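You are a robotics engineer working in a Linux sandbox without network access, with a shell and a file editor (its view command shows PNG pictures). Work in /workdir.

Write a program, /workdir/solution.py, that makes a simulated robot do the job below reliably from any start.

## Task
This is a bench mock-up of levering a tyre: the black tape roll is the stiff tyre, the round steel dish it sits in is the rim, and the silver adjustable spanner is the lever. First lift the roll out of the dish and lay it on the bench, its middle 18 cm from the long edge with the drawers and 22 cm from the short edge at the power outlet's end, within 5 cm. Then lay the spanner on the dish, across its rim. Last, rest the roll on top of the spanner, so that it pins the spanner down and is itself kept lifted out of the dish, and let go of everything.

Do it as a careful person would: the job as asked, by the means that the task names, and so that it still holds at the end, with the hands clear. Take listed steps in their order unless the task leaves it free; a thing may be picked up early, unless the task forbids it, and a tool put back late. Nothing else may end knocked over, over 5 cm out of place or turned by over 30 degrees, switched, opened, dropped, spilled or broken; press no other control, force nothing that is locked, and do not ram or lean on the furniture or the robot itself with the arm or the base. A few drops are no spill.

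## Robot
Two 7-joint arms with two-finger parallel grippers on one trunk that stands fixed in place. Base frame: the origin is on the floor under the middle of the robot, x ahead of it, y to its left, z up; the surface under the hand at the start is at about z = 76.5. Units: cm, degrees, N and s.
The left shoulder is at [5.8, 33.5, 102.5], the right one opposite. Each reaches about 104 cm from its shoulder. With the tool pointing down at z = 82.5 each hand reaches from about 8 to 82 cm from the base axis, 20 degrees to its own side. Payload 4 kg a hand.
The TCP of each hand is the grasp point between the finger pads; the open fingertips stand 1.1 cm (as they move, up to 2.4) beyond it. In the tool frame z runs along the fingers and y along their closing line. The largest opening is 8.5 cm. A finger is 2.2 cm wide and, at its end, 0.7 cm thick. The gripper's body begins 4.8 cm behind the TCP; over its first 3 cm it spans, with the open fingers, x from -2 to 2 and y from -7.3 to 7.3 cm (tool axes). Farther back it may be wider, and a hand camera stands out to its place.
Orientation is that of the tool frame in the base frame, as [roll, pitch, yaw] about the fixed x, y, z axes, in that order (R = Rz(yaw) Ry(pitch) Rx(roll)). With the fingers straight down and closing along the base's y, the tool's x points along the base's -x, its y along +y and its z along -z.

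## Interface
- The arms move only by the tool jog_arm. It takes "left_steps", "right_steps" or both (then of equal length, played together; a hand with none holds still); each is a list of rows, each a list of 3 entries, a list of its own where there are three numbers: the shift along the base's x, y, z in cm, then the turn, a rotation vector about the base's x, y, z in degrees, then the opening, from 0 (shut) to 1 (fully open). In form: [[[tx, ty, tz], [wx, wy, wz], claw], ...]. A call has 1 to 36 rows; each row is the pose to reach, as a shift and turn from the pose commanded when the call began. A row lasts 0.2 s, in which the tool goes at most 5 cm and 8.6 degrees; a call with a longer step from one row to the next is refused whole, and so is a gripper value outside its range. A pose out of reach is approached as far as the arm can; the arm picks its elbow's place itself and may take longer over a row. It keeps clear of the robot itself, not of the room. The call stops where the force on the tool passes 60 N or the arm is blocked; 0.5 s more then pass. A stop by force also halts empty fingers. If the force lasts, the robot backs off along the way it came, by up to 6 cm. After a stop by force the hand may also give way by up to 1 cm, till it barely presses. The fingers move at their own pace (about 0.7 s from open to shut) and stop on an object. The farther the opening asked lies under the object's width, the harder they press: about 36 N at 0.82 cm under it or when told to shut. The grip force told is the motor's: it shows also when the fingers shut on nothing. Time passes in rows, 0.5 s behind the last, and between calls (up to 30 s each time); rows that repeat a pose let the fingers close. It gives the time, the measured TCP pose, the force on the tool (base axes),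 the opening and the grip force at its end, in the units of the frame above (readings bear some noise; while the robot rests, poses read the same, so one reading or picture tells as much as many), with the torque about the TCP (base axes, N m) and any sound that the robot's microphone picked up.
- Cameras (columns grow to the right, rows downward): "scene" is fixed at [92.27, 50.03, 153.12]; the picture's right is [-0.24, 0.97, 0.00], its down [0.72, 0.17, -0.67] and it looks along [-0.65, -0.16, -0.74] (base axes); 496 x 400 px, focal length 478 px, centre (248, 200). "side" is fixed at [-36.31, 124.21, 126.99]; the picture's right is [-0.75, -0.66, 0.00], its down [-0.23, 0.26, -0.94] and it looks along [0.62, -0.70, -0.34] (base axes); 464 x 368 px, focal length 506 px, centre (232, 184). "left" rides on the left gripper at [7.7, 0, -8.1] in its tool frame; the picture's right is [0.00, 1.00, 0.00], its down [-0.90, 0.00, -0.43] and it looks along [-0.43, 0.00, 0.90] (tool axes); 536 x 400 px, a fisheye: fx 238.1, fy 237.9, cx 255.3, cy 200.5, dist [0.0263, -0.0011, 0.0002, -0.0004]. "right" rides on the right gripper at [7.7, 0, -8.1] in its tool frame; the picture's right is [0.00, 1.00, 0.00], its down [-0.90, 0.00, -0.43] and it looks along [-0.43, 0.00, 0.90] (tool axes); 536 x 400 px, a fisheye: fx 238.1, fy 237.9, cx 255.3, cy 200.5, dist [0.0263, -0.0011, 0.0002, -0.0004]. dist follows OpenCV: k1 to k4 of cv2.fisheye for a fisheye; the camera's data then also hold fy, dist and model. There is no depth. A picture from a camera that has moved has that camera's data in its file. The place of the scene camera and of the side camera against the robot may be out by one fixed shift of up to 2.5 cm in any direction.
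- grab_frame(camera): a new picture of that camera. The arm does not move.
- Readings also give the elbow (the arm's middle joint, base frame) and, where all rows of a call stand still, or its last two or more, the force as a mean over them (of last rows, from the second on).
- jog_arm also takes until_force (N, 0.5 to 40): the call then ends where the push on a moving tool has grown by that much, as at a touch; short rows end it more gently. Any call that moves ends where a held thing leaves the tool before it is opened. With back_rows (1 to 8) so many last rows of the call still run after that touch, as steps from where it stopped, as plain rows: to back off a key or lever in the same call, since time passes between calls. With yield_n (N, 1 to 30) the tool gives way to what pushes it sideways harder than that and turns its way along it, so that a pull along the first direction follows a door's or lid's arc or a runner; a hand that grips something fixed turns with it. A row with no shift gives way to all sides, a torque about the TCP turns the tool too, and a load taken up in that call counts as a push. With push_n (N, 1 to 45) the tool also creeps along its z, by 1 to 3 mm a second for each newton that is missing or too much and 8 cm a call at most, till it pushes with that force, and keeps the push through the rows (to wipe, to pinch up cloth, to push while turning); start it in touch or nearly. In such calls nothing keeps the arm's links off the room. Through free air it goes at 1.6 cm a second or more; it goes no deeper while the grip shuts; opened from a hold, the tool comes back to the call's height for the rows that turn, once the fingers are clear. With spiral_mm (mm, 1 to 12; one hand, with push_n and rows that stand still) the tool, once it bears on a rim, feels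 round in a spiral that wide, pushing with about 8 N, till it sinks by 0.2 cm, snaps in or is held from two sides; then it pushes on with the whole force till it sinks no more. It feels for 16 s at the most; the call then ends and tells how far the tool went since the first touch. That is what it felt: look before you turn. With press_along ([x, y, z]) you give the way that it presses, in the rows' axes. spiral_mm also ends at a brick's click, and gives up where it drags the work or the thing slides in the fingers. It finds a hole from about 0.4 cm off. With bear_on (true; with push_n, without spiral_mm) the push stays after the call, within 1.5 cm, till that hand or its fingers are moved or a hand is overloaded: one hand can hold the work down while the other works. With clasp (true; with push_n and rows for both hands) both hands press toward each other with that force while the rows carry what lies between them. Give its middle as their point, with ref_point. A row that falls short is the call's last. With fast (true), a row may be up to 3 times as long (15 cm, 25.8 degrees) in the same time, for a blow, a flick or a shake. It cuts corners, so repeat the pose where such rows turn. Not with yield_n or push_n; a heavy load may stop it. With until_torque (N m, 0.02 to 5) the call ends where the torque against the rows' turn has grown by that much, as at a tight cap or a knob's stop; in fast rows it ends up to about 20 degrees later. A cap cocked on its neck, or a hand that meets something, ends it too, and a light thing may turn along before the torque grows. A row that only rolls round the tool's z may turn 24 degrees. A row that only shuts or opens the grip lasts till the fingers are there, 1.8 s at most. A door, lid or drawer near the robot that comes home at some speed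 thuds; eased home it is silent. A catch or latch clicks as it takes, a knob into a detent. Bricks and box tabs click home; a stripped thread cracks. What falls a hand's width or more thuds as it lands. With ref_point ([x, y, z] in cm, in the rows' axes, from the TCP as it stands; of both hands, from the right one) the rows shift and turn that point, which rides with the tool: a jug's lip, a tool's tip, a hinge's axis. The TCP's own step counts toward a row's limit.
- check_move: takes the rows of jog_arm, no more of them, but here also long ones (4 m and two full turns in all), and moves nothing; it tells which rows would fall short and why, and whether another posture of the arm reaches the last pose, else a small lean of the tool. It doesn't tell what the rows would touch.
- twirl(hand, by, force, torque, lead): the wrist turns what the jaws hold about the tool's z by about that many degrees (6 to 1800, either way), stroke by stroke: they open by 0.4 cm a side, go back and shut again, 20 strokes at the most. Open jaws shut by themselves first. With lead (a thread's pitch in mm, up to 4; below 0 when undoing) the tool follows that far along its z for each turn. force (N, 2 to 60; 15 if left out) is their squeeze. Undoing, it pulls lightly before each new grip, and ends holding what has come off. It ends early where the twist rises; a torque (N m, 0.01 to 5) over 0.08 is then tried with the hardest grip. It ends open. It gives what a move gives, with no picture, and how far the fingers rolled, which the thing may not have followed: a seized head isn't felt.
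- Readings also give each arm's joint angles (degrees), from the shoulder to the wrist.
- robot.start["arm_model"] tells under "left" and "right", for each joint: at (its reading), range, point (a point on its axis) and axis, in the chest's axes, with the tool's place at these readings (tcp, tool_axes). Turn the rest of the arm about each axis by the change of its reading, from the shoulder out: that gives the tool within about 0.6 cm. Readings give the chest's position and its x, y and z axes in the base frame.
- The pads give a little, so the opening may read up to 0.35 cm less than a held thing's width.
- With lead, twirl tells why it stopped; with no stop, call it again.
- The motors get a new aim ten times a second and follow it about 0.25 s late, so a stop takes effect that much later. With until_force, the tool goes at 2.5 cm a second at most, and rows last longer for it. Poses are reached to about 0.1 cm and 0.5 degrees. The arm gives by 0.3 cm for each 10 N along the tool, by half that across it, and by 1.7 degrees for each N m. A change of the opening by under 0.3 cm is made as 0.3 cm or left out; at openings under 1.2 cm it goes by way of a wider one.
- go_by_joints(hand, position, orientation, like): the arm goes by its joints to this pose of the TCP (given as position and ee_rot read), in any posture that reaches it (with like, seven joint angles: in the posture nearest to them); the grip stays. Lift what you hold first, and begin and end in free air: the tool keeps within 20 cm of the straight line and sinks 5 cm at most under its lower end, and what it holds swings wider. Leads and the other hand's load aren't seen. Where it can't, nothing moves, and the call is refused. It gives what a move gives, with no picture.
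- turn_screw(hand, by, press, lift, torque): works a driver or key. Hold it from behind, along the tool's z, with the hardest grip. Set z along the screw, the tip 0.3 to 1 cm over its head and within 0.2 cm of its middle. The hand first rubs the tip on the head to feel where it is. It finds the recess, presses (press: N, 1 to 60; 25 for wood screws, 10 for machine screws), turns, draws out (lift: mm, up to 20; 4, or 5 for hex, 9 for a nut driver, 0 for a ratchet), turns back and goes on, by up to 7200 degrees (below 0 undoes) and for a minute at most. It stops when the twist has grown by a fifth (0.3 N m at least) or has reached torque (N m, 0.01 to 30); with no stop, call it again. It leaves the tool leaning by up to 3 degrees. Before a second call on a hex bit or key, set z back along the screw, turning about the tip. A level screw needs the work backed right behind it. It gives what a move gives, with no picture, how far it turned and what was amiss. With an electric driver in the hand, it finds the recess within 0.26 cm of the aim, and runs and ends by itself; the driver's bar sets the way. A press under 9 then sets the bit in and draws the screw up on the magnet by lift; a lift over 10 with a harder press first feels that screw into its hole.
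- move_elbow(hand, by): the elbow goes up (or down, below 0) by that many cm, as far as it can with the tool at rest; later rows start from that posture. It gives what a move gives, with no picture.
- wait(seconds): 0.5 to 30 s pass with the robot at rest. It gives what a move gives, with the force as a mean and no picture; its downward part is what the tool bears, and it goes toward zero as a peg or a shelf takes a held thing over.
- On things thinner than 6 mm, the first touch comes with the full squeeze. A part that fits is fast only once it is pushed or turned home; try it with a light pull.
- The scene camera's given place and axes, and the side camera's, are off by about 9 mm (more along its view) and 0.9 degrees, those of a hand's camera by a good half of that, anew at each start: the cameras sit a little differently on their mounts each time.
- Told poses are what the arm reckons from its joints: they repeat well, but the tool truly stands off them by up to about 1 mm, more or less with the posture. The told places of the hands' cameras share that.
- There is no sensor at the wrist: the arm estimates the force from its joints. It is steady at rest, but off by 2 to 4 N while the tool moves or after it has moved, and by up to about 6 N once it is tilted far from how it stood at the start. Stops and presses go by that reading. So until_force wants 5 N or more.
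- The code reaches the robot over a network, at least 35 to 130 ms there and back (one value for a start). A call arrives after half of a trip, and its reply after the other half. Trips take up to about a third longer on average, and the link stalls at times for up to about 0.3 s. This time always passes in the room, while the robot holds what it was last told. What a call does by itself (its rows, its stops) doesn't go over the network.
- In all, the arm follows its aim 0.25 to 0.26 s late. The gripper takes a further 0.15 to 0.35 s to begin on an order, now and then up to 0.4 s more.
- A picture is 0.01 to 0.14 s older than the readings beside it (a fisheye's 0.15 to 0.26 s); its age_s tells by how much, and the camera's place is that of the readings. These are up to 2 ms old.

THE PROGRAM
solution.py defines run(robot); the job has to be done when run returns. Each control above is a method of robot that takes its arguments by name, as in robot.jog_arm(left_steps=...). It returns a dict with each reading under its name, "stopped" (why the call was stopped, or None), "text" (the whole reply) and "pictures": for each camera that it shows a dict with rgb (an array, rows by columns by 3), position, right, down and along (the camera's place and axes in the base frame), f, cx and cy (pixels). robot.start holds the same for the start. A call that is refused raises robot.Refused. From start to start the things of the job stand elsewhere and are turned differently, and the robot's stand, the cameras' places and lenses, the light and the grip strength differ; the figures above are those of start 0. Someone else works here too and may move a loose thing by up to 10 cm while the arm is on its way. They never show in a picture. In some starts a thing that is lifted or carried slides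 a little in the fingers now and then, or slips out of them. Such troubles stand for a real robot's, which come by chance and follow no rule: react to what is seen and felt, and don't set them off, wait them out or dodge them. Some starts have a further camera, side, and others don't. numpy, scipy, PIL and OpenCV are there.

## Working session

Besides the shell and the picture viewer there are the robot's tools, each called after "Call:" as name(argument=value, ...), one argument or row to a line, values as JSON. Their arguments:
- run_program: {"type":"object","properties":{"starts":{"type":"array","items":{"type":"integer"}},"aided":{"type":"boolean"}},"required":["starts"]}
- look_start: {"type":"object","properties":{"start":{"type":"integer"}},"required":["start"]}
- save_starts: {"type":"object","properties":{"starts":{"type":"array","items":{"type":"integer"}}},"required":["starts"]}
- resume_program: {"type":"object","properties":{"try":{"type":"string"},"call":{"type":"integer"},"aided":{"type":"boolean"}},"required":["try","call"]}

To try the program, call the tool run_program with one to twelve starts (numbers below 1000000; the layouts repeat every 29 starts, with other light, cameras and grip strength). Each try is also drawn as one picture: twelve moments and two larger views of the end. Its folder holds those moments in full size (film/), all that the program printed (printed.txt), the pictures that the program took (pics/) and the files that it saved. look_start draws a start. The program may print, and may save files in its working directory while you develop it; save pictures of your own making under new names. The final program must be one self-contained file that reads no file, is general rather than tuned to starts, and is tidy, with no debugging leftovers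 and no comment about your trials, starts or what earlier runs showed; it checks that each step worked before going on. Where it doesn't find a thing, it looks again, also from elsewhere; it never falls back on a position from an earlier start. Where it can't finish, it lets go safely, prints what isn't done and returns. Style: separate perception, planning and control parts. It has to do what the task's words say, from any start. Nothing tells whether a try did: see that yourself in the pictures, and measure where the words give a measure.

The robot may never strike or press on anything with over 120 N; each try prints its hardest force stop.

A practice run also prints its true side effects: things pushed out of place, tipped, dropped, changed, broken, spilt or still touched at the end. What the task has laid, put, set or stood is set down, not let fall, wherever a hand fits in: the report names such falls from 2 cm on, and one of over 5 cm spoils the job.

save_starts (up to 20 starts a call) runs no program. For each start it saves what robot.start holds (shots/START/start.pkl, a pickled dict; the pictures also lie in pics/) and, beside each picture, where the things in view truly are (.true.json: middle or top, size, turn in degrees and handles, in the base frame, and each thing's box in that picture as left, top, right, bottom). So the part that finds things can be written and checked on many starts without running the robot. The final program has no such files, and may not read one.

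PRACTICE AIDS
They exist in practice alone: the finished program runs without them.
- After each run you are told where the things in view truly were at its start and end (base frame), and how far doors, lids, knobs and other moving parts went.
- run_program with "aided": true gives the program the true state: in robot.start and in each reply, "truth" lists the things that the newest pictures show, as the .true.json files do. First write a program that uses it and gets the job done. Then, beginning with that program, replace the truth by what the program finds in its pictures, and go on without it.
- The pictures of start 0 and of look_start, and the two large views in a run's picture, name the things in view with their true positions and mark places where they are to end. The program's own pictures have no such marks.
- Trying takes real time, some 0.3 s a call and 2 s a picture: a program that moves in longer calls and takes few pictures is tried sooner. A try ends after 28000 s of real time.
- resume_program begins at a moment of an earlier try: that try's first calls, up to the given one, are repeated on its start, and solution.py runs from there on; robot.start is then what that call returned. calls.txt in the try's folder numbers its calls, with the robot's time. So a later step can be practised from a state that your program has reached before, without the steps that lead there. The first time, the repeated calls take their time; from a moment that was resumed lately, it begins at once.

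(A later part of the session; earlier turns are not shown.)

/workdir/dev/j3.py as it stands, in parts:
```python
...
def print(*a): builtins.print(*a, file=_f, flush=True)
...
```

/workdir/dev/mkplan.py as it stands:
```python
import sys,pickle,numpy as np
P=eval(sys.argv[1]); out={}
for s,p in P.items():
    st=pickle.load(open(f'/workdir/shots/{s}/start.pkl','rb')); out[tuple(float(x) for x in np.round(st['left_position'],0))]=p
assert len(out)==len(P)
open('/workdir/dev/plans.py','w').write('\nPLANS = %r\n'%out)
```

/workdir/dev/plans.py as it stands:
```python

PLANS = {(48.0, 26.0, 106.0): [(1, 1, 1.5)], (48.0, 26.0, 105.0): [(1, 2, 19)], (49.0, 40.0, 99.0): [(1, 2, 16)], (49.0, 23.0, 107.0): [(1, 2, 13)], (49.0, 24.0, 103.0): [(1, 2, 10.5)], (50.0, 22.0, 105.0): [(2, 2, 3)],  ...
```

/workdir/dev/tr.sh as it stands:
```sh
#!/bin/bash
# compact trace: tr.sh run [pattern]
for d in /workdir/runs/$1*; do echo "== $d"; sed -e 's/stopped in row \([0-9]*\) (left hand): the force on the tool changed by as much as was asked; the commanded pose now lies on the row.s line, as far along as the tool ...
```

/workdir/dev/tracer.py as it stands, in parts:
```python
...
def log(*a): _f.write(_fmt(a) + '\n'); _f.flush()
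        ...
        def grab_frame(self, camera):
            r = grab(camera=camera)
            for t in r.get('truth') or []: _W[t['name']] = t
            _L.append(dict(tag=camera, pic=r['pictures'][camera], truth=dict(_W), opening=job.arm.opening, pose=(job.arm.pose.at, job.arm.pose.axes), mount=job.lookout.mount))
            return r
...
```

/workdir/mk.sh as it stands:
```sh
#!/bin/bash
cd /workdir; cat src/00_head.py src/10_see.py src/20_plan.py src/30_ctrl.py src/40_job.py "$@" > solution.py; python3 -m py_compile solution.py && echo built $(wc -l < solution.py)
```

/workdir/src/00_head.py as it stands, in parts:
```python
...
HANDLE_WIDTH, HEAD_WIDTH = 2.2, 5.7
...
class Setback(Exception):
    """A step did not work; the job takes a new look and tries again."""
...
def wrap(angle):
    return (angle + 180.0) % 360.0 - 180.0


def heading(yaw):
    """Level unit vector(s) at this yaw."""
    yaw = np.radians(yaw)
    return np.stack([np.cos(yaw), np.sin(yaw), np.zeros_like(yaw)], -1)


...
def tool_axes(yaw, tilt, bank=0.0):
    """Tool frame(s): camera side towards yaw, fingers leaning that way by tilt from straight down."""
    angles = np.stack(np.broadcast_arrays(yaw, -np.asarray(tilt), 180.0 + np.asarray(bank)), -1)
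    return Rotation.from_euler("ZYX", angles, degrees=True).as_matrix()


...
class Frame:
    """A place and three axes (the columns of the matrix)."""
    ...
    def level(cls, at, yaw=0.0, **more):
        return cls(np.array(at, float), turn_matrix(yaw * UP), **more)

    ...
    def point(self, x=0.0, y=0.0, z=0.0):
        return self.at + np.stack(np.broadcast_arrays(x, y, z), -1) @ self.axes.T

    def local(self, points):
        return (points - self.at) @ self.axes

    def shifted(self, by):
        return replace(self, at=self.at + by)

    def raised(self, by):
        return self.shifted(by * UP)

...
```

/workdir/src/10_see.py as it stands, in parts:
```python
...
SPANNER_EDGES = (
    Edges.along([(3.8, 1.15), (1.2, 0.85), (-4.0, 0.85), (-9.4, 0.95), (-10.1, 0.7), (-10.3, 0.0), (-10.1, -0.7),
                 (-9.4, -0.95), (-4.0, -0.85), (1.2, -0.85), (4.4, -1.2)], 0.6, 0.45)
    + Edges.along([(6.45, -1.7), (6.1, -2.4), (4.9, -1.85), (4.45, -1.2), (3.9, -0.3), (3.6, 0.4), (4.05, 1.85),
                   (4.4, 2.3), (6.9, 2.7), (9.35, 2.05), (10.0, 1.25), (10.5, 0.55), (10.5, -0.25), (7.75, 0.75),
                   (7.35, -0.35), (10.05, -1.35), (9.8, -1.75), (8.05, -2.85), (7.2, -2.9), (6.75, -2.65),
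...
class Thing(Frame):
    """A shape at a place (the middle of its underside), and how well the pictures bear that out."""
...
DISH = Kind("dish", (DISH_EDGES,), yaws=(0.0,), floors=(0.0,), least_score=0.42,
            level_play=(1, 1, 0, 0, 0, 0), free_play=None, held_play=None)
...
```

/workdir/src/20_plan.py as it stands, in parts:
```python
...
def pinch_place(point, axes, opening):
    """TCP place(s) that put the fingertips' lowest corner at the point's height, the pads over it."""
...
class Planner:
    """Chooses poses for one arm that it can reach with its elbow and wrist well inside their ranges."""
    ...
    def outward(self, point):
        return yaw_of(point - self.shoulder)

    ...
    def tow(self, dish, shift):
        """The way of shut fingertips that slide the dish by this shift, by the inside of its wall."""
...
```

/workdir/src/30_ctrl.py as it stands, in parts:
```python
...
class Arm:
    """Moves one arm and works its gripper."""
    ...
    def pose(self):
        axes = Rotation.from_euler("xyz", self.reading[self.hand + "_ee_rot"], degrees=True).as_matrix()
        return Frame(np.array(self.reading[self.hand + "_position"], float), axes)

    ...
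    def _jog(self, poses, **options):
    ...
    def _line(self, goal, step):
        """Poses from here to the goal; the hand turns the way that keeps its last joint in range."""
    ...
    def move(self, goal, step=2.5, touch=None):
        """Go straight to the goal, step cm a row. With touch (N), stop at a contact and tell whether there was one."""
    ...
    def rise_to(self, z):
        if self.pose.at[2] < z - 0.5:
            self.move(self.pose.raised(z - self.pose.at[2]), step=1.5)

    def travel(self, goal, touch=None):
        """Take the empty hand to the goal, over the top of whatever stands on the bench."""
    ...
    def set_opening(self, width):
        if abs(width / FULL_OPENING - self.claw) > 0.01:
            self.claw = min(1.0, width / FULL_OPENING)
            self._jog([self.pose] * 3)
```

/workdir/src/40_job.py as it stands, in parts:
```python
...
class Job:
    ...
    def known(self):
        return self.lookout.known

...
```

```bash
cd /workdir/dev; cat > hook.py <<'E'

def _hook(job):
    """Forced troubles. (nth transfer, nth carry in it, cm left): drop. ('arc', start, degrees, radius): shove the dish."""
    count = {'transfer': 0, 'carry': 0, 'done': False}
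    plan = PLANS.get(tuple(np.round(job.arm.reading['left_position'], 0)), [])
    transfer, carry_to = job.transfer, job.carry_to
    def t(*a, **k):
        count['transfer'] += 1; count['carry'] = 0
        for p in plan:
            if p[0] == 'arc' and count['transfer'] == 2:
                dish = job.known[DISH]; path = job.planner.tow(dish, (p[3] - 5.2) * heading(p[1]))
                job.arm.travel(path[0].raised(6.0)); job.arm.set_opening(0.0)
                job.arm.move(path[0], 0.5); job.arm.move(path[1], 0.5)
                if p[2]: job.arm._jog([path[1].shifted(p[3] * (heading(p[1] + x) - heading(p[1]))) for x in np.linspace(0, p[2], 30)])
                job.arm.move(job.arm.pose.shifted(-1.5 * heading(p[1] + p[2])), 0.5)
                job.jostled = True; log('FORCED SHOVE', p); raise Setback('forced shove')
        return transfer(*a, **k)
    def c(pose, step):
        count['carry'] += 1
        for p in plan:
            if (count['transfer'], count['carry']) == p[:2]:
                line = job.arm._line(pose, 0.3); left = np.array([np.linalg.norm(q.at - pose.at) for q in line])
                job.arm.move(line[np.argmin(np.abs(left - p[2]))], step)
                job.arm.set_opening(job.arm.opening + 0.5); job.arm.claw = 0.0
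                job.arm._jog([job.arm.pose] * 4); log('FORCED DROP', p, job.arm.pose, job.arm.opening)
        return carry_to(pose, step)
    job.transfer, job.carry_to = t, c
E
python3 mkplan.py "{18:[('arc',150,90,8.2)], 21:[('arc',-120,0,12.5)], 25:[('arc',200,0,11)], 8:[(2,5,3)], 15:[(2,5,4.5)], 26:[(2,5,6.5)], 27:[(2,5,8.5)], 20:[(2,5,3.5)]}"; cd ..; ./mk.sh dev/tracer.py dev/hook.py dev/plans.py
```

```text
built 1375
```

Call:
run_program(
  starts=[18,21,25,8,15,26,27,20,13,14],
  aided=true,
)

```text
start 18: the program ran to its end; ended at 337 s after 180 calls; force stops 0; side effects: parts dish was pushed out of place; picture: runs/024_start18/film.png
truly, at the start (base frame, cm): gaffer tape roll middle [65.1, 2.8, 79.1], turned -135.0 degrees; workbench front top [77.8, 26.9, 76.5], turned -135.0 degrees; adjustable spanner middle [67.7, 20.9, 77.3], turned 126.0 degrees; steel parts dish middle [65.1, 2.8, 78.6], turned -135.0 degrees; right bench drawer middle [50.1, -3.9, 65.5], slid to 0.0 (shut 0.0, open 32.0); battery charger middle [71.4, -34.6, 81.8], turned -135.0 degrees; flat washer middle [80.0, -16.9, 76.6], turned -135.0 degrees; medium lag bolt middle [81.1, 0.5, 77.3], turned -135.0 degrees; flat washer middle [83.5, -14.5, 76.6], turned -135.0 degrees; short lag bolt middle [85.3, -1.6, 77.3], turned -135.0 degrees; flat washer middle [85.9, -10.9, 76.6], turned -135.0 degrees; middle bench drawer middle [79.7, 25.7, 65.5], slid to 0.0 (shut 0.0, open 32.0)
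truly, at the end (base frame, cm): gaffer tape roll middle [62.9, 2.6, 83.0], turned -137.0 degrees; workbench front top [77.8, 26.9, 76.5], turned -135.0 degrees; adjustable spanner middle [63.3, 2.5, 81.4], turned 151.0 degrees; steel parts dish middle [62.9, 2.7, 78.6], turned -8.0 degrees; medium lag bolt middle [81.1, 0.5, 77.3], turned -135.0 degrees; short lag bolt middle [85.3, -1.6, 77.3], turned -135.0 degrees; right bench drawer middle [50.1, -3.9, 65.5], slid to 0.0 (shut 0.0, open 32.0); flat washer middle [80.0, -16.9, 76.6], turned -135.0 degrees; battery charger plug middle [69.5, -53.9, 82.9], turned -135.0 degrees; flat washer middle [85.9, -10.9, 76.6], turned -135.0 degrees; flat washer middle [83.5, -14.5, 76.6], turned -135.0 degrees; battery charger cord middle [69.1, -48.5, 77.3]
truly, parts that move: right bench drawer slides from 0 (shut) to 320 (open) mm: 0 at the start, 0 to 0 on the way, 0 at the end; middle bench drawer slides from 0 (shut) to 320 (open) mm: 0 at the start, 0 to 0 on the way, 0 at the end; grey thermometer trigger slides from 0 (shut) to 7 (open) mm: -0 at the start, -0 to -0 on the way, -0 at the end
Setback: forced shove.
Setback: the arm stopped in row 6 (left hand): the held thing left the tool.
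Done.

start 21: the program ran to its end; ended at 327 s after 168 calls; force stops 0; side effects: none; picture: runs/024_start21/film.png
truly, at the start (base frame, cm): gaffer tape roll middle [72.1, 2.8, 79.1], turned -135.0 degrees; workbench front top [84.8, 26.9, 76.5], turned -135.0 degrees; adjustable spanner middle [83.2, 30.8, 77.3], turned -147.0 degrees; steel parts dish middle [72.1, 2.8, 78.6], turned -135.0 degrees; right bench drawer middle [57.2, -3.9, 65.5], slid to 0.0 (shut 0.0, open 32.0); battery charger middle [78.5, -34.6, 81.8], turned -135.0 degrees; flat washer middle [87.0, -16.9, 76.6], turned -135.0 degrees; medium lag bolt middle [88.2, 0.5, 77.3], turned -135.0 degrees
truly, at the end (base frame, cm): gaffer tape roll middle [71.4, 2.2, 83.0], turned -133.0 degrees; workbench front top [84.8, 26.9, 76.5], turned -135.0 degrees; adjustable spanner middle [71.8, 2.2, 81.4], turned 156.0 degrees; steel parts dish middle [71.2, 2.3, 78.6], turned -135.0 degrees; medium lag bolt middle [88.2, 0.5, 77.3], turned -135.0 degrees; short lag bolt middle [92.4, -1.6, 77.3], turned -135.0 degrees; flat washer middle [87.0, -16.9, 76.6], turned -135.0 degrees; right bench drawer middle [57.2, -3.9, 65.5], slid to 0.0 (shut 0.0, open 32.0); flat washer middle [93.0, -10.9, 76.6], turned -135.0 degrees; flat washer middle [90.6, -14.5, 76.6], turned -135.0 degrees; battery charger plug middle [76.6, -53.9, 82.9], turned -135.0 degrees; impact socket middle [106.8, 3.6, 78.4], turned -135.0 degrees
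truly, parts that move: right bench drawer slides from 0 (shut) to 320 (open) mm: 0 at the start, 0 to 0 on the way, 0 at the end; middle bench drawer slides from 0 (shut) to 320 (open) mm: 0 at the start, 0 to 0 on the way, 0 at the end; grey thermometer trigger slides from 0 (shut) to 7 (open) mm: -0 at the start, -0 to -0 on the way, -0 at the end
Setback: forced shove.
Done.

start 25: the program ran to its end; ended at 323 s after 167 calls; force stops 0; side effects: none; picture: runs/024_start25/film.png
truly, at the start (base frame, cm): gaffer tape roll middle [72.1, 2.8, 79.1], turned -135.0 degrees; workbench front top [84.8, 26.9, 76.5], turned -135.0 degrees; adjustable spanner middle [67.0, 22.1, 77.3], turned 57.0 degrees; steel parts dish middle [72.1, 2.8, 78.6], turned -135.0 degrees; right bench drawer middle [57.2, -3.9, 65.5], slid to 0.0 (shut 0.0, open 32.0)
truly, at the end (base frame, cm): gaffer tape roll middle [71.2, 2.1, 83.0], turned -151.0 degrees; workbench front top [84.8, 26.9, 76.5], turned -135.0 degrees; adjustable spanner middle [70.8, 2.2, 81.4], turned -25.0 degrees; steel parts dish middle [71.2, 2.2, 78.6], turned -126.0 degrees; medium lag bolt middle [88.2, 0.5, 77.3], turned -135.0 degrees; short lag bolt middle [92.4, -1.6, 77.3], turned -135.0 degrees; right bench drawer middle [57.2, -3.9, 65.5], slid to 0.0 (shut 0.0, open 32.0); flat washer middle [87.0, -16.9, 76.6], turned -135.0 degrees; flat washer middle [90.6, -14.5, 76.6], turned -135.0 degrees; flat washer middle [93.0, -10.9, 76.6], turned -135.0 degrees; battery charger plug middle [76.6, -53.9, 82.9], turned -135.0 degrees
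truly, parts that move: right bench drawer slides from 0 (shut) to 320 (open) mm: 0 at the start, 0 to 0 on the way, 0 at the end; middle bench drawer slides from 0 (shut) to 320 (open) mm: 0 at the start, 0 to 0 on the way, 0 at the end; grey thermometer trigger slides from 0 (shut) to 7 (open) mm: -0 at the start, -0 to -0 on the way, -0 at the end; grey thermometer unit key slides from 0 (shut) to 2 (open) mm: -0 at the start, -0 to -0 on the way, -0 at the end
Setback: forced shove.
Done.

start 8: the program ran to its end; ended at 406 s after 209 calls; force stops 0; side effects: none; picture: runs/024_start8/film.png
truly, at the start (base frame, cm): gaffer tape roll middle [68.6, -0.7, 79.1], turned -135.0 degrees; workbench front top [81.3, 23.4, 76.5], turned -135.0 degrees; adjustable spanner middle [66.9, 16.4, 77.3], turned -129.0 degrees; steel parts dish middle [68.6, -0.7, 78.6], turned -135.0 degrees; battery charger middle [75.0, -38.2, 81.8], turned -135.0 degrees; right bench drawer middle [53.7, -7.4, 65.5], slid to 0.0 (shut 0.0, open 32.0); flat washer middle [83.5, -20.4, 76.6], turned -135.0 degrees; flat washer middle [87.0, -18.0, 76.6], turned -135.0 degrees; medium lag bolt middle [84.7, -3.0, 77.3], turned -135.0 degrees; battery charger cord middle [72.7, -52.1, 77.3]
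truly, at the end (base frame, cm): gaffer tape roll middle [69.7, -2.6, 83.0], turned -145.0 degrees; workbench front top [81.3, 23.4, 76.5], turned -135.0 degrees; adjustable spanner middle [70.1, -3.0, 81.4], turned 151.0 degrees; steel parts dish middle [69.7, -2.9, 78.6], turned -105.0 degrees; medium lag bolt middle [85.4, -3.5, 77.3], turned -129.0 degrees; short lag bolt middle [88.9, -5.2, 77.3], turned -135.0 degrees; flat washer middle [83.5, -20.4, 76.6], turned -135.0 degrees; flat washer middle [89.5, -14.5, 76.6], turned -135.0 degrees; flat washer middle [87.0, -18.0, 76.6], turned -135.0 degrees; battery charger plug middle [73.1, -57.5, 82.9], turned -135.0 degrees; impact socket middle [103.2, 0.0, 78.4], turned -135.0 degrees; battery charger middle [75.0, -38.2, 81.8], turned -135.0 degrees; grey thermometer trigger middle [101.5, 16.9, 78.6], slid to -0.0 (shut 0.0, open 0.7)
truly, parts that move: right bench drawer slides from 0 (shut) to 320 (open) mm: 0 at the start, 0 to 0 on the way, 0 at the end; middle bench drawer slides from 0 (shut) to 320 (open) mm: 0 at the start, 0 to 0 on the way, 0 at the end; grey thermometer trigger slides from 0 (shut) to 7 (open) mm: -0 at the start, -0 to -0 on the way, -0 at the end
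Setback: the fingers lost what they held.
Done.

start 15: the program ran to its end; ended at 252 s after 147 calls; force stops 0; side effects: none; picture: runs/024_start15/film.png
truly, at the start (base frame, cm): gaffer tape roll middle [72.1, 2.8, 79.1], turned -135.0 degrees; workbench front top [84.8, 26.9, 76.5], turned -135.0 degrees; adjustable spanner middle [81.2, 17.5, 77.3], turned -18.0 degrees; steel parts dish middle [72.1, 2.8, 78.6], turned -135.0 degrees; battery charger middle [78.5, -34.6, 81.8], turned -135.0 degrees; right bench drawer middle [57.2, -3.9, 65.5], slid to 0.0 (shut 0.0, open 32.0); flat washer middle [87.0, -16.9, 76.6], turned -135.0 degrees; battery charger cord middle [76.2, -48.5, 77.3]
truly, at the end (base frame, cm): gaffer tape roll middle [72.2, 2.7, 83.0], turned -142.0 degrees; workbench front top [84.8, 26.9, 76.5], turned -135.0 degrees; adjustable spanner middle [71.8, 2.8, 81.4], turned -25.0 degrees; steel parts dish middle [72.1, 2.7, 78.6], turned -135.0 degrees; medium lag bolt middle [88.2, 0.5, 77.3], turned -135.0 degrees; short lag bolt middle [92.4, -1.6, 77.3], turned -135.0 degrees; flat washer middle [87.0, -16.9, 76.6], turned -135.0 degrees; flat washer middle [93.0, -10.9, 76.6], turned -135.0 degrees; flat washer middle [90.6, -14.5, 76.6], turned -135.0 degrees; battery charger plug middle [76.6, -53.9, 82.9], turned -135.0 degrees; impact socket middle [106.8, 3.6, 78.4], turned -135.0 degrees
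truly, parts that move: right bench drawer slides from 0 (shut) to 320 (open) mm: 0 at the start, 0 to 0 on the way, 0 at the end; middle bench drawer slides from 0 (shut) to 320 (open) mm: 0 at the start, 0 to 0 on the way, 0 at the end; grey thermometer trigger slides from 0 (shut) to 7 (open) mm: -0 at the start, -0 to -0 on the way, -0 at the end
Setback: the fingers lost what they held.
Done.

start 26: the program ran to its end; ended at 300 s after 163 calls; force stops 0; side effects: none; picture: runs/024_start26/film.png
truly, at the start (base frame, cm): gaffer tape roll middle [65.1, 2.8, 79.1], turned -135.0 degrees; workbench front top [77.8, 26.9, 76.5], turned -135.0 degrees; adjustable spanner middle [80.2, 36.8, 77.3], turned -24.0 degrees; steel parts dish middle [65.1, 2.8, 78.6], turned -135.0 degrees; battery charger middle [71.4, -34.6, 81.8], turned -135.0 degrees; flat washer middle [80.0, -16.9, 76.6], turned -135.0 degrees; right bench drawer middle [50.1, -3.9, 65.5], slid to 0.0 (shut 0.0, open 32.0); flat washer middle [83.5, -14.5, 76.6], turned -135.0 degrees; medium lag bolt middle [81.1, 0.5, 77.3], turned -135.0 degrees; flat washer middle [85.9, -10.9, 76.6], turned -135.0 degrees; short lag bolt middle [85.3, -1.6, 77.3], turned -135.0 degrees
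truly, at the end (base frame, cm): gaffer tape roll middle [65.0, 3.0, 83.0], turned -134.0 degrees; workbench front top [77.8, 26.9, 76.5], turned -135.0 degrees; adjustable spanner middle [64.6, 3.1, 81.4], turned -27.0 degrees; steel parts dish middle [65.1, 3.0, 78.6], turned -134.0 degrees; medium lag bolt middle [81.1, 0.5, 77.3], turned -135.0 degrees; short lag bolt middle [85.3, -1.6, 77.3], turned -135.0 degrees; right bench drawer middle [50.1, -3.9, 65.5], slid to 0.0 (shut 0.0, open 32.0); flat washer middle [80.0, -16.9, 76.6], turned -135.0 degrees; battery charger plug middle [69.5, -53.9, 82.9], turned -135.0 degrees; flat washer middle [85.9, -10.9, 76.6], turned -135.0 degrees; flat washer middle [83.5, -14.5, 76.6], turned -135.0 degrees; battery charger cord middle [69.1, -48.5, 77.3]; middle bench drawer middle [79.7, 25.7, 65.5], slid to 0.0 (shut 0.0, open 32.0); impact socket middle [99.7, 3.6, 78.4], turned -135.0 degrees
truly, parts that move: right bench drawer slides from 0 (shut) to 320 (open) mm: 0 at the start, 0 to 0 on the way, 0 at the end; middle bench drawer slides from 0 (shut) to 320 (open) mm: 0 at the start, 0 to 0 on the way, 0 at the end; grey thermometer trigger slides from 0 (shut) to 7 (open) mm: -0 at the start, -0 to -0 on the way, -0 at the end; left bench drawer slides from 0 (shut) to 320 (open) mm: 0 at the start, 0 to 0 on the way, 0 at the end
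Setback: the fingers lost what they held.
Done.

start 27: the program ran to its end; ended at 295 s after 163 calls; force stops 0; side effects: none; picture: runs/024_start27/film.png
truly, at the start (base frame, cm): gaffer tape roll middle [65.1, 2.8, 79.1], turned -135.0 degrees; workbench front top [77.8, 26.9, 76.5], turned -135.0 degrees; adjustable spanner middle [61.8, 20.2, 77.3], turned 45.0 degrees; steel parts dish middle [65.1, 2.8, 78.6], turned -135.0 degrees; battery charger middle [71.4, -34.6, 81.8], turned -135.0 degrees; flat washer middle [80.0, -16.9, 76.6], turned -135.0 degrees; right bench drawer middle [50.1, -3.9, 65.5], slid to 0.0 (shut 0.0, open 32.0); flat washer middle [83.5, -14.5, 76.6], turned -135.0 degrees; medium lag bolt middle [81.1, 0.5, 77.3], turned -135.0 degrees; flat washer middle [85.9, -10.9, 76.6], turned -135.0 degrees; battery charger cord middle [69.1, -48.5, 77.3]; battery charger plug middle [69.5, -53.9, 82.9], turned -135.0 degrees
truly, at the end (base frame, cm): gaffer tape roll middle [65.0, 2.6, 83.0], turned -135.0 degrees; workbench front top [77.8, 26.9, 76.5], turned -135.0 degrees; adjustable spanner middle [64.6, 2.8, 81.4], turned -28.0 degrees; steel parts dish middle [65.1, 2.8, 78.6], turned -135.0 degrees; medium lag bolt middle [81.1, 0.5, 77.3], turned -135.0 degrees; short lag bolt middle [85.3, -1.6, 77.3], turned -135.0 degrees; flat washer middle [80.0, -16.9, 76.6], turned -135.0 degrees; right bench drawer middle [50.1, -3.9, 65.5], slid to 0.0 (shut 0.0, open 32.0); flat washer middle [85.9, -10.9, 76.6], turned -135.0 degrees; flat washer middle [83.5, -14.5, 76.6], turned -135.0 degrees; battery charger plug middle [69.5, -53.9, 82.9], turned -135.0 degrees; battery charger cord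 middle [69.1, -48.5, 77.3]; impact socket middle [99.7, 3.6, 78.4], turned -135.0 degrees; middle bench drawer middle [79.7, 25.7, 65.5], slid to 0.0 (shut 0.0, open 32.0)
truly, parts that move: right bench drawer slides from 0 (shut) to 320 (open) mm: 0 at the start, 0 to 0 on the way, 0 at the end; middle bench drawer slides from 0 (shut) to 320 (open) mm: 0 at the start, 0 to 0 on the way, 0 at the end; grey thermometer trigger slides from 0 (shut) to 7 (open) mm: -0 at the start, -0 to -0 on the way, -0 at the end
Setback: the arm stopped in row 6 (left hand): the held thing left the tool.
Setback: the arm stopped in row 6 (left hand): the held thing left the tool.
Done.

start 20: the program ran to its end; ended at 298 s after 156 calls; force stops 0; side effects: none; picture: runs/024_start20/film.png
truly, at the start (base frame, cm): gaffer tape roll middle [44.0, 43.0, 79.1], turned -90.0 degrees; workbench front top [36.0, 69.0, 76.5], turned -90.0 degrees; adjustable spanner middle [32.3, 71.1, 77.3], turned 90.0 degrees; steel parts dish middle [44.0, 43.0, 78.6], turned -90.0 degrees; medium lag bolt middle [57.0, 52.7, 77.3], turned -90.0 degrees; short lag bolt middle [61.5, 54.2, 77.3], turned -90.0 degrees; grey thermometer trigger middle [54.9, 78.7, 78.6], slid to -0.0 (shut 0.0, open 0.7); infrared thermometer middle [56.1, 77.2, 78.6], turned 180.0 degrees; impact socket middle [68.0, 68.0, 78.4], turned -90.0 degrees; flat washer middle [68.5, 48.0, 76.6], turned -90.0 degrees; impact socket middle [66.5, 74.0, 78.5], turned -90.0 degrees; flat washer middle [69.3, 43.8, 76.6], turned -90.0 degrees; flat washer middle [68.5, 39.6, 76.6], turned -90.0 degrees; middle bench drawer middle [38.2, 69.5, 65.5], slid to 0.0 (shut 0.0, open 32.0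)
truly, at the end (base frame, cm): gaffer tape roll middle [44.3, 42.8, 83.0], turned -90.0 degrees; workbench front top [36.0, 69.0, 76.5], turned -90.0 degrees; adjustable spanner middle [43.8, 42.6, 81.4], turned 14.0 degrees; steel parts dish middle [44.1, 42.8, 78.6], turned -90.0 degrees; medium lag bolt middle [57.0, 52.7, 77.3], turned -90.0 degrees; short lag bolt middle [61.5, 54.2, 77.3], turned -90.0 degrees; flat washer middle [68.5, 39.6, 76.6], turned -90.0 degrees; right bench drawer middle [38.2, 27.7, 65.5], slid to 0.0 (shut 0.0, open 32.0); flat washer middle [68.5, 48.0, 76.6], turned -90.0 degrees; flat washer middle [69.3, 43.8, 76.6], turned -90.0 degrees; impact socket middle [68.0, 68.0, 78.4], turned -90.0 degrees; middle bench drawer middle [38.2, 69.5, 65.5], slid to 0.0 (shut 0.0, open 32.0)
truly, parts that move: grey thermometer trigger slides from 0 (shut) to 7 (open) mm: -0 at the start, -0 to -0 on the way, -0 at the end; middle bench drawer slides from 0 (shut) to 320 (open) mm: 0 at the start, 0 to 0 on the way, 0 at the end; right bench drawer slides from 0 (shut) to 320 (open) mm: 0 at the start, 0 to 0 on the way, 0 at the end
Setback: the fingers lost what they held.
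Done.

start 13: the program ran to its end; ended at 240 s after 124 calls; force stops 0; side effects: none; picture: runs/024_start13/film.png
truly, at the start (base frame, cm): gaffer tape roll middle [65.1, -4.2, 79.1], turned -135.0 degrees; workbench front top [77.8, 19.8, 76.5], turned -135.0 degrees; adjustable spanner middle [75.6, 28.8, 77.3], turned -159.0 degrees; steel parts dish middle [65.1, -4.2, 78.6], turned -135.0 degrees; battery charger middle [71.4, -41.7, 81.8], turned -135.0 degrees; right bench drawer middle [50.1, -10.9, 65.5], slid to 0.0 (shut 0.0, open 32.0); flat washer middle [80.0, -24.0, 76.6], turned -135.0 degrees; medium lag bolt middle [81.1, -6.5, 77.3], turned -135.0 degrees; flat washer middle [83.5, -21.6, 76.6], turned -135.0 degrees; short lag bolt middle [85.3, -8.7, 77.3], turned -135.0 degrees; flat washer middle [85.9, -18.0, 76.6], turned -135.0 degrees
truly, at the end (base frame, cm): gaffer tape roll middle [65.7, -3.4, 83.0], turned -93.0 degrees; workbench front top [77.8, 19.8, 76.5], turned -135.0 degrees; adjustable spanner middle [65.5, -3.7, 81.4], turned 54.0 degrees; steel parts dish middle [65.1, -4.2, 78.6], turned -135.0 degrees; medium lag bolt middle [81.1, -6.5, 77.3], turned -135.0 degrees; short lag bolt middle [85.3, -8.7, 77.3], turned -135.0 degrees; flat washer middle [80.0, -24.0, 76.6], turned -135.0 degrees; flat washer middle [85.9, -18.0, 76.6], turned -135.0 degrees; flat washer middle [83.5, -21.6, 76.6], turned -135.0 degrees; battery charger plug middle [69.5, -61.0, 82.9], turned -135.0 degrees; battery charger cord middle [69.1, -55.6, 77.3]; impact socket middle [99.7, -3.5, 78.4], turned -135.0 degrees; battery charger middle [71.4, -41.7, 81.8], turned -135.0 degrees; grey thermometer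 trigger middle [97.9, 13.3, 78.6], slid to -0.0 (shut 0.0, open 0.7)
truly, parts that move: right bench drawer slides from 0 (shut) to 320 (open) mm: 0 at the start, 0 to 0 on the way, 0 at the end; middle bench drawer slides from 0 (shut) to 320 (open) mm: 0 at the start, 0 to 0 on the way, 0 at the end; grey thermometer trigger slides from 0 (shut) to 7 (open) mm: -0 at the start, -0 to -0 on the way, -0 at the end; left bench drawer slides from 0 (shut) to 320 (open) mm: 0 at the start, 0 to 0 on the way, 0 at the end
Done.

start 14: the program ran to its end; ended at 286 s after 146 calls; force stops 0; side effects: none; picture: runs/024_start14/film.png
truly, at the start (base frame, cm): gaffer tape roll middle [72.1, -4.2, 79.1], turned -135.0 degrees; workbench front top [84.8, 19.8, 76.5], turned -135.0 degrees; adjustable spanner middle [83.6, 12.4, 77.3], turned 60.0 degrees; steel parts dish middle [72.1, -4.2, 78.6], turned -135.0 degrees; right bench drawer middle [57.2, -10.9, 65.5], slid to 0.0 (shut 0.0, open 32.0); battery charger middle [78.5, -41.7, 81.8], turned -135.0 degrees; flat washer middle [87.0, -24.0, 76.6], turned -135.0 degrees
truly, at the end (base frame, cm): gaffer tape roll middle [72.1, -4.3, 83.0], turned -128.0 degrees; workbench front top [84.8, 19.8, 76.5], turned -135.0 degrees; adjustable spanner middle [71.8, -4.1, 81.4], turned -30.0 degrees; steel parts dish middle [72.1, -4.2, 78.6], turned -135.0 degrees; medium lag bolt middle [88.2, -6.5, 77.3], turned -135.0 degrees; short lag bolt middle [92.4, -8.7, 77.3], turned -135.0 degrees; flat washer middle [87.0, -24.0, 76.6], turned -135.0 degrees; flat washer middle [93.0, -18.0, 76.6], turned -135.0 degrees; flat washer middle [90.6, -21.5, 76.6], turned -135.0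 degrees; impact socket middle [106.8, -3.5, 78.4], turned -135.0 degrees; battery charger plug middle [76.6, -61.0, 82.9], turned -135.0 degrees
truly, parts that move: right bench drawer slides from 0 (shut) to 320 (open) mm: 0 at the start, 0 to 0 on the way, 0 at the end; middle bench drawer slides from 0 (shut) to 320 (open) mm: 0 at the start, 0 to 0 on the way, 0 at the end; grey thermometer trigger slides from 0 (shut) to 7 (open) mm: -0 at the start, -0 to -0 on the way, -0 at the end
Done.
```

```bash
cd /workdir; dev/tr.sh 024_start18 'shut|held|STOP|LET|FORCED|lower|end|tow|shove' | cut -c1-190 | sed 's/; the commanded pose is now the measured one//'; dev/tr.sh 024_start27 'grip|shut|held|STOP|LET|FORCED|lower|end|tow|lie' | cut -c1-190| sed 's/; the commanded pose is now the measured one//';  dev/tr.sh 024_start8 'grip|shut|held|STOP|LET|FORCED|lower|end|tow|lie|locate dish|shove' | cut -c1-190| sed 's/; the commanded pose is now the measured one//'
```

```text
== /workdir/runs/024_start18
shove [0. 0. 0.]
shut 1.67 37.70 [-0.02 -0.06 -0.02]
held <[65.07 3.73 82.11] y0.0 l0.4 s0.72> w 1.67 TRUE [65.2, 3.5, 83.3] y-132.0 t0 pic 13
held <[ 47.37 -10.49 77.75] y-19.9 l0.3 s0.84> w 1.67 TRUE [47.5, -10.8, 78.9] y-152.0 t0 pic 14
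STOP touch row 6 <[ 44.21 -13.95 80.12] [-47. -0. 0.]> 1.63
STOP touch row 5 <[ 44.26 -13.91 80.12] [-47. -0. 0.]> 1.63
lower <[ 44.25 -13.84 79.38] [-47. -0. 0.]> [ 0.01 -0.07 0.74] 0.20 1.60 0.20 w 1.63
shove [0. 0. 0.]
FORCED SHOVE arc 150 90 8.20
LET GO
shove [-7.22 -1. 0. ]
tow [ 7.22 1. -0. ] <[68.31 3.69 85.64] [-31. 3. -0.]>
shove [-2.23 -0.32 0. ]
shut 2.13 37.80 [-0. -0. 0.03]
STOP stopped in row 6 (left hand): the held thing left the tool <[67.52 21.16 83.61] [-54. 0. 0.]> 0.00
LET GO
shove [-2.15 -0.32 0. ]
shut 2.13 37.90 [0.05 0.05 0.03]
held <[67.43 21.73 81.97] y127.1 l0.5 s0.69> w 2.13 TRUE [67.9, 21.2, 82.7] y127.0 t0 pic 35
held <[65.55 12.89 81.97] y139.2 l0.4 s0.75> w 2.13 TRUE [66.0, 12.5, 82.7] y139.0 t0 pic 36
held <[63.66 2.45 81.92] y152.0 l1.4 s0.73> w 2.13 TRUE [63.7, 2.3, 82.7] y151.0 t1 pic 37
STOP touch row 10 <[62.97 2.68 83.24] [-29. 2. -0.]> 2.13
lower <[62.98 2.65 83.13] [-29. 2. -0.]> [-0.01 0.03 0.11] 1.40 -0.10 -1.20 w 2.13
shut 1.73 37.40 [-0. 0.03 -0. ]
held <[ 47.45 -10.55 83.62] y0.0 l0.3 s0.87> w 1.67 TRUE [47.5, -10.8, 84.7] y-154.0 t0 pic 43
held <[52.26 -6.32 83.48] y5.3 l0.6 s0.84> w 1.67 TRUE [52.4, -6.5, 84.6] y-148.0 t1 pic 44
held <[62.82 2.83 83.03] y17.4 l3.0 s0.77> w 1.67 TRUE [63.0, 2.6, 84.1] y-136.0 t3 pic 45
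STOP touch row 12 <[65.24 6.51 84.57] [-30. -3. -0.]> 1.67
lower <[65.21 6.58 84.5 ] [-30. -3. 0.]> [ 0.03 -0.07 0.07] 1.00 -0.90 -0.10 w 1.67
end t 337.10 3
== /workdir/runs/024_start27
grip <[66.73 6.3 80.96] [-27. -0. -0.]> o3.0 True local [1.79 3.52 3.06] skew -27.40
shut 1.72 43.00 [ 0.02 0.04 -0.01]
held <[64.65 2.35 81.99] y0.1 l0.8 s0.71> w 1.72 TRUE [64.7, 2.4, 83.2] y-134.0 t0 pic 13
held <[ 47.29 -10.56 77.85] y-19.9 l0.3 s0.75> w 1.72 TRUE [47.3, -10.5, 79.1] y-154.0 t1 pic 14
STOP touch row 12 <[50.65 -7.48 79.51] [-47. -0. -0.]> 1.72
lower <[50.65 -7.49 79.55] [-47. 0. 0.]> [ 0. 0.01 -0.04] -0.80 0.60 2.20 w 1.72
grip <[61.62 20.29 79.02] [45. 4. -0.]> o3.9 True local [0.01 0. 2.52] skew 0.00
shut 2.12 42.90 [-0. 0.01 0.02]
STOP stopped in row 6 (left hand): the held thing left the tool <[61.71 20.32 83.01] [45. 4. -0.]> 0.00
LET GO
grip <[61.48 20.5 79.02] [44. 4. -0.]> o3.9 True local [0.01 0. 2.52] skew 0.00
shut 2.08 43.00 [-0.04 -0.02 0.06]
STOP stopped in row 6 (left hand): the held thing left the tool <[61.48 20.52 83.01] [44. 4. -0.]> 0.00
LET GO
grip <[61.49 20.57 79.02] [44. 4. -0.]> o3.9 True local [0.01 0. 2.52] skew 0.00
shut 2.08 43.00 [ 0.04 0.02 -0. ]
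held <[61.36 20.7 81.89] y44.5 l0.3 s0.75> w 2.08 TRUE [61.6, 20.6, 82.7] y44.0 t0 pic 34
held <[62.8 12.11 81.86] y9.5 l0.8 s0.69> w 2.08 TRUE [62.9, 11.9, 82.7] y9.0 t0 pic 35
held <[64.44 3.08 81.86] y-28.5 l0.4 s0.77> w 2.08 TRUE [64.5, 2.9, 82.8] y-28.0 t1 pic 36
STOP touch row 16 <[64.57 2.86 83.14] [-28. 4. -0.]> 2.08
lower <[64.53 2.87 83.34] [-28. 4. -0.]> [ 0.04 -0.01 -0.2 ] -0.70 2.10 -0.40 w 2.08
grip <[ 43.69 -13.68 79.33] [-47. 4. -0.]> o4.0 True local [-3.43 -3.1 2.83] skew -46.80
shut 1.72 42.70 [0.02 0.04 0.06]
held <[ 47.08 -10.5 83.37] y0.1 l0.5 s0.84> w 1.72 TRUE [47.2, -10.5, 84.7] y-153.0 t0 pic 42
held <[53.49 -5.87 83.42] y6.5 l1.0 s0.81> w 1.72 TRUE [53.5, -5.9, 84.7] y-147.0 t1 pic 43
held <[64.84 2.63 83.04] y17.9 l3.0 s0.71> w 1.72 TRUE [64.8, 2.7, 84.3] y-135.0 t3 pic 44
STOP touch row 13 <[62.57 -1.39 84.67] [-29. 7. 1.]> 1.72
lower <[62.54 -1.33 84.76] [-29. 7. 0.]> [ 0.03 -0.06 -0.09] -1.80 -0.30 -0.70 w 1.72
end t 294.90 3
== /workdir/runs/024_start8
t55 locate dish <[68.53 -0.64 76.5 ] y0.0 l0.0 s0.82> TRUE [68.6, -0.7, 78.6] y-135.0 t0 pic 9
shove [0. 0. 0.]
grip <[69.73 3.07 81. ] [-19. 2. -0.]> o3.0 True local [1.17 3.71 3.1 ] skew -18.54
shut 1.91 19.40 [ 0.07 0.07 -0.02]
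held <[68.28 -1.26 82. ] y-0.0 l0.2 s0.75> w 1.91 TRUE [68.3, -1.3, 83.2] y-132.0 t0 pic 13
held <[ 51.07 -13.9 77.76] y-28.0 l0.2 s0.77> w 1.91 TRUE [51.1, -14.0, 78.9] y-160.0 t0 pic 14
STOP touch row 11 <[ 54.41 -10.78 79.58] [-46. 2. 0.]> 1.91
lower <[ 54.38 -10.81 79.58] [-46. 2. 0.]> [ 0.03 0.03 -0. ] -1.20 -0.80 1.00 w 1.91
t118 locate dish <[68.51 -0.76 76.5 ] y0.0 l0.0 s0.76> TRUE [68.6, -0.8, 78.6] y-135.0 t0 pic 18
shove [0. 0. 0.]
grip <[66.68 16.12 79.13] [50. 12. -0.]> o3.9 True local [ 0.36 -0. 2.63] skew 0.00
shut 2.12 19.20 [0.01 0.04 0.01]
held <[67.02 16.41 81.95] y-130.5 l0.9 s0.80> w 2.12 TRUE [66.9, 16.4, 82.7] y-130.0 t3 pic 22
held <[68.35 10.86 82.24] y-157.1 l28.7 s0.74> w 2.12 TRUE [67.7, 10.6, 82.1] y-157.0 t29 pic 23
FORCED DROP 2 5 3 <[68.35 2.44 85.81] [ 61. -10. 0.]> 0.00
LET GO
t180 locate dish <[71.76 -8.51 76.5 ] y0.0 l0.0 s0.72> TRUE [71.8, -8.6, 78.6] y-109.0 t0 pic 27
shove [ 3.25 -7.75 0. ]
grip <[68.8 3.09 78.95] [51. -0. -0.]> o3.9 True local [0.1 0. 2.45] skew 0.00
shut 2.08 20.00 [0.01 0.03 0.03]
held <[68.87 3.13 81.93] y-129.9 l1.4 s0.85> w 2.08 TRUE [68.8, 3.1, 82.7] y-129.0 t1 pic 31
held <[67.16 16.69 77.8 ] y-129.9 l0.9 s0.78> w 2.08 TRUE [67.1, 16.8, 78.6] y-129.0 t2 pic 32
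STOP touch row 12 <[67.15 16.68 78.97] [51. 0. 0.]> 2.08
lower <[67.09 16.68 78.98] [51. 1. 0.]> [ 0.06 0. -0.01] -0.30 -1.30 -0.90 w 2.08
t240 locate dish <[71.92 -8.78 76.5 ] y0.0 l0.0 s0.73> TRUE [72.0, -8.9, 78.6] y-108.0 t0 pic 35
shove [ 3.25 -7.75 0. ]
tow [-3.25 7.75 -0. ] <[67.09 2.4 85.7 ] [-33. 12. -0.]>
t276 locate dish <[69.62 -2.83 76.5 ] y0.0 l0.0 s0.75> TRUE [69.7, -2.9, 78.6] y-105.0 t0 pic 38
shove [ 0.95 -1.8 0. ]
grip <[66.88 16.41 79.16] [50. 16. -0.]> o3.9 True local [ 0.45 -0. 2.66] skew 0.00
grip <[75.7 18.27 79.16] [62. 16. -0.]> o3.9 True local [0.45 0. 2.66] skew 0.00
shut 2.12 19.80 [ 0.01 -0.02 0.03]
held <[75.9 18.6 81.85] y-118.7 l2.0 s0.66> w 2.12 TRUE [75.9, 18.7, 82.7] y-118.0 t1 pic 45
held <[74.29 12.21 82.28] y-145.2 l1.3 s0.77> w 2.12 TRUE [74.3, 12.3, 83.1] y-145.0 t2 pic 46
held <[70.18 -3.06 81.92] y149.9 l1.2 s0.68> w 2.12 TRUE [70.2, -2.9, 82.7] y151.0 t0 pic 47
STOP touch row 13 <[69.52 -2.83 83.3 ] [-30. 17. 0.]> 2.12
lower <[69.52 -2.83 83.39] [-30. 17. 0.]> [ 0. 0. -0.09] -0.80 -1.50 -1.60 w 2.12
grip <[ 47.53 -16.84 79.48] [-46. 16. -0.]> o4.0 True local [-3.58 -2.94 2.98] skew -46.28
shut 1.95 20.10 [-0. -0.06 0.03]
held <[ 51.34 -14.05 83.42] y0.0 l0.3 s0.71> w 1.95 TRUE [51.3, -14.1, 84.6] y-162.0 t0 pic 53
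held <[ 57.5 -10.15 83.45] y6.0 l0.8 s0.72> w 1.95 TRUE [57.5, -10.2, 84.7] y-156.0 t1 pic 54
held <[69.75 -2.62 83.14] y17.4 l3.5 s0.74> w 1.95 TRUE [69.8, -2.7, 84.4] y-145.0 t3 pic 55
STOP touch row 11 <[67.1 -6.49 84.87] [-29. 13. -0.]> 1.95
lower <[67.08 -6.51 84.87] [-29. 13. -0.]> [0.02 0.02 0. ] -0.50 -1.50 2.00 w 1.95
end t 405.90 3
```

```bash
cd /workdir/dev; cat > e_bal.py <<'E'


np.set_printoptions(precision=2, suppress=True, linewidth=200)
def run(robot):
    arm = Arm(robot, "left"); pl = Planner(arm.shoulder); f = open('trace.txt', 'w')
    def truth():
        r = robot.grab_frame(camera="left")
        return [t for t in r['truth'] if t['name'] == 'adjustable spanner'][0]
    def state(t):
        c, h = np.array(t['centre']), np.array(t['handles'][0])
        return "%3d(%+.1f)" % (t['tilt'], h[2] - c[2])
    t = [t for t in robot.start['truth'] if t['name'] == 'adjustable spanner'][0]
    for tilt in (10, 0, -10, 24, -24):
        for along in (0.1, 0.9, 1.7, 2.5):
            try:
                sp = Thing.level(np.array(t['centre']) - [0, 0, .8], t['yaw'], edges=SPANNER_EDGES)
                flip = 0 if abs(wrap(sp.yaw - pl.outward(sp.at))) < 90 else 180
                axes = tool_axes(flip, tilt)
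                at = pinch_place(np.array([along, 0, 0.1]), axes, HANDLE_WIDTH)
                g = Frame(sp.point(*at), sp.axes @ axes)
                arm.set_opening(4.2); arm.travel(g.raised(4)); arm.move(g, 0.5); arm.set_opening(0)
                w = arm.opening; out = ''
                try:
                    arm.move(g.raised(5.5), 0.8); t1 = truth(); out += state(t1)
                    up = g.raised(5.5); side = Frame(up.at + [0, -4, 0], tool_axes(up.yaw - 27, tilt))
                    arm.move(side, 1.5); arm.move(up, 1.5); t2 = truth(); out += ' ' + state(t2)
                    arm._jog([up.raised(x) for x in (4, 0, 4, 0, 4, 0, 0, 0)]); t3 = truth(); out += ' ' + state(t3)
                    out += ' slide %s w %.2f' % (sp.local(np.array(t3['centre'])) - [0, 0, 6.3], arm.opening)
                    arm.move(g, 0.3, touch=8)
                except Setback as e: out += ' ' + str(e)
                print('flip', flip, 'tilt', tilt, 'along', along, 'w %.2f F %.0f' % (w, arm.reading['left_grasp_force']), out, file=f, flush=True)
                arm.set_opening(4.2); arm.rise_to(g.at[2] + 4); t = truth()
            except Setback as e: print(tilt, along, e, file=f, flush=True)
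E
cd ..; ./mk.sh dev/e_bal.py
```

```text
built 1324
```

Call:
run_program(
  starts=[8],
  aided=true,
)

```text
start 8: the program ran to its end; ended at 474 s after 281 calls; force stops 0; side effects: none; picture: runs/025_start8/film.png
truly, at the start (base frame, cm): gaffer tape roll middle [68.6, -0.7, 79.1], turned -135.0 degrees; workbench front top [81.3, 23.4, 76.5], turned -135.0 degrees; adjustable spanner middle [66.9, 16.4, 77.3], turned -129.0 degrees; steel parts dish middle [68.6, -0.7, 78.6], turned -135.0 degrees; battery charger middle [75.0, -38.2, 81.8], turned -135.0 degrees; right bench drawer middle [53.7, -7.4, 65.5], slid to 0.0 (shut 0.0, open 32.0); flat washer middle [83.5, -20.4, 76.6], turned -135.0 degrees; flat washer middle [87.0, -18.0, 76.6], turned -135.0 degrees; medium lag bolt middle [84.7, -3.0, 77.3], turned -135.0 degrees; battery charger cord middle [72.7, -52.1, 77.3]
truly, at the end (base frame, cm): gaffer tape roll middle [68.6, -0.7, 79.1], turned -135.0 degrees; workbench front top [81.3, 23.4, 76.5], turned -135.0 degrees; adjustable spanner middle [64.3, 14.8, 77.3], turned -136.0 degrees; steel parts dish middle [68.6, -0.7, 78.6], turned -135.0 degrees; medium lag bolt middle [84.7, -3.0, 77.3], turned -135.0 degrees; short lag bolt middle [88.9, -5.2, 77.3], turned -135.0 degrees; battery charger middle [75.0, -38.2, 81.8], turned -135.0 degrees; grey thermometer trigger middle [101.5, 16.9, 78.6], slid to -0.0 (shut 0.0, open 0.7); flat washer middle [89.5, -14.5, 76.6], turned -135.0 degrees; flat washer middle [87.0, -18.0, 76.6], turned -135.0 degrees; flat washer middle [83.5, -20.4, 76.6], turned -135.0 degrees; infrared thermometer middle [101.3, 15.0, 78.6], turned 135.0 degrees; battery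 charger cord middle [72.7, -52.1, 77.3]
truly, parts that move: right bench drawer slides from 0 (shut) to 320 (open) mm: 0 at the start, 0 to 0 on the way, 0 at the end; middle bench drawer slides from 0 (shut) to 320 (open) mm: 0 at the start, 0 to 0 on the way, 0 at the end; grey thermometer trigger slides from 0 (shut) to 7 (open) mm: -0 at the start, -0 to -0 on the way, -0 at the end
```

```bash
cd /workdir; cat runs/025*/trace.txt
```

```text
flip 180 tilt 10 along 0.1 w 2.12 F 20   3(-0.1)  29(+1.6)  29(+1.6) slide [-0.06  0.08 -0.8 ] w 2.12
flip 180 tilt 10 along 0.9 w 2.29 F 20   0(-0.2)   0(-0.2)   0(-0.2) slide [-0.08 -0.06 -0.  ] w 2.29
flip 180 tilt 10 along 1.7 w 2.48 F 20   0(-0.2)   0(-0.2)   0(-0.2) slide [0.  0.  0.1] w 2.48
flip 180 tilt 10 along 2.5 w 2.73 F 20  23(-1.7)  24(-1.7)  23(-1.6) slide [ 0.64  0.   -1.5 ] w 2.65
flip 180 tilt 0 along 0.1 w 2.08 F 20   0(-0.2)   0(-0.2)   0(-0.3) slide [ 0.  0. -0.] w 2.08
flip 180 tilt 0 along 0.9 w 2.31 F 20   0(-0.2)   1(-0.3)   0(-0.3) slide [ 0.06 -0.08  0.1 ] w 2.31
flip 180 tilt 0 along 1.7 w 2.52 F 20   1(-0.2)   0(-0.2)   0(-0.2) slide [ 0.  0. -0.] w 2.52
flip 180 tilt 0 along 2.5 w 2.75 F 19  23(-1.7)  23(-1.7)  23(-1.6) slide [ 0.56 -0.05 -1.5 ] w 2.69
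flip 180 tilt -10 along 0.1 w 2.12 F 20   0(-0.3)   0(-0.2)   0(-0.2) slide [ 0.   0.  -0.2] w 2.12
flip 180 tilt -10 along 0.9 w 2.31 F 20   0(-0.2)   0(-0.2)   0(-0.3) slide [ 0.07 -0.08 -0.  ] w 2.31
flip 180 tilt -10 along 1.7 w 2.56 F 19   0(-0.2)   0(-0.3)  22(-1.7) slide [ 0.14 -0.01 -1.1 ] w 2.56
flip 180 tilt -10 along 2.5 w 2.79 F 20  23(-1.7)  24(-1.7)  23(-1.7) slide [ 0.64  0.03 -1.5 ] w 2.73
flip 180 tilt 24 along 0.1 w 2.08 F 20   0(-0.3)   0(-0.3)   0(-0.3) slide [-0.07  0.07  0.1 ] w 2.08
flip 180 tilt 24 along 0.9 w 2.25 F 20   0(-0.2)   1(-0.3)   0(-0.2) slide [ 0.  0. -0.] w 2.25
flip 180 tilt 24 along 1.7 w 2.44 F 20   0(-0.2)   0(-0.3)   0(-0.2) slide [-0.07 -0.07 -0.1 ] w 2.44
flip 180 tilt 24 along 2.5 w 2.69 F 16  24(-1.7)  23(-1.7)  23(-1.6) slide [ 0.73  0.23 -1.6 ] w 2.48 the arm stopped in row 13 (left hand): the held thing left the tool
flip 180 tilt -24 along 0.1 w 2.08 F 20   0(-0.2)   0(-0.3)   0(-0.3) slide [0.14 0.   0.1 ] w 2.08
flip 180 tilt -24 along 0.9 w 2.25 F 20   3(-0.1)   3(-0.1)   3(+0.0) slide [ 0.14 -0.   -0.4 ] w 2.08
flip 180 tilt -24 along 1.7 w 2.52 F 20   1(-0.2)   1(-0.3)   1(-0.2) slide [ 0.14  0.   -0.7 ] w 2.08
flip 180 tilt -24 along 2.5 w 2.65 F 16  the arm stopped in row 4 (left hand): the held thing left the tool
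```

```bash
cd /workdir; sed -i 's/for tilt in (10, 0, -10, 24, -24):/for tilt in (10, 0, -10, 24, -24, 42):/; s/for along in (0.1, 0.9, 1.7, 2.5):/for along in (-0.3, -1.3, -2.6, -4.2):/' dev/e_bal.py; ./mk.sh dev/e_bal.py
```

```text
built 1324
```

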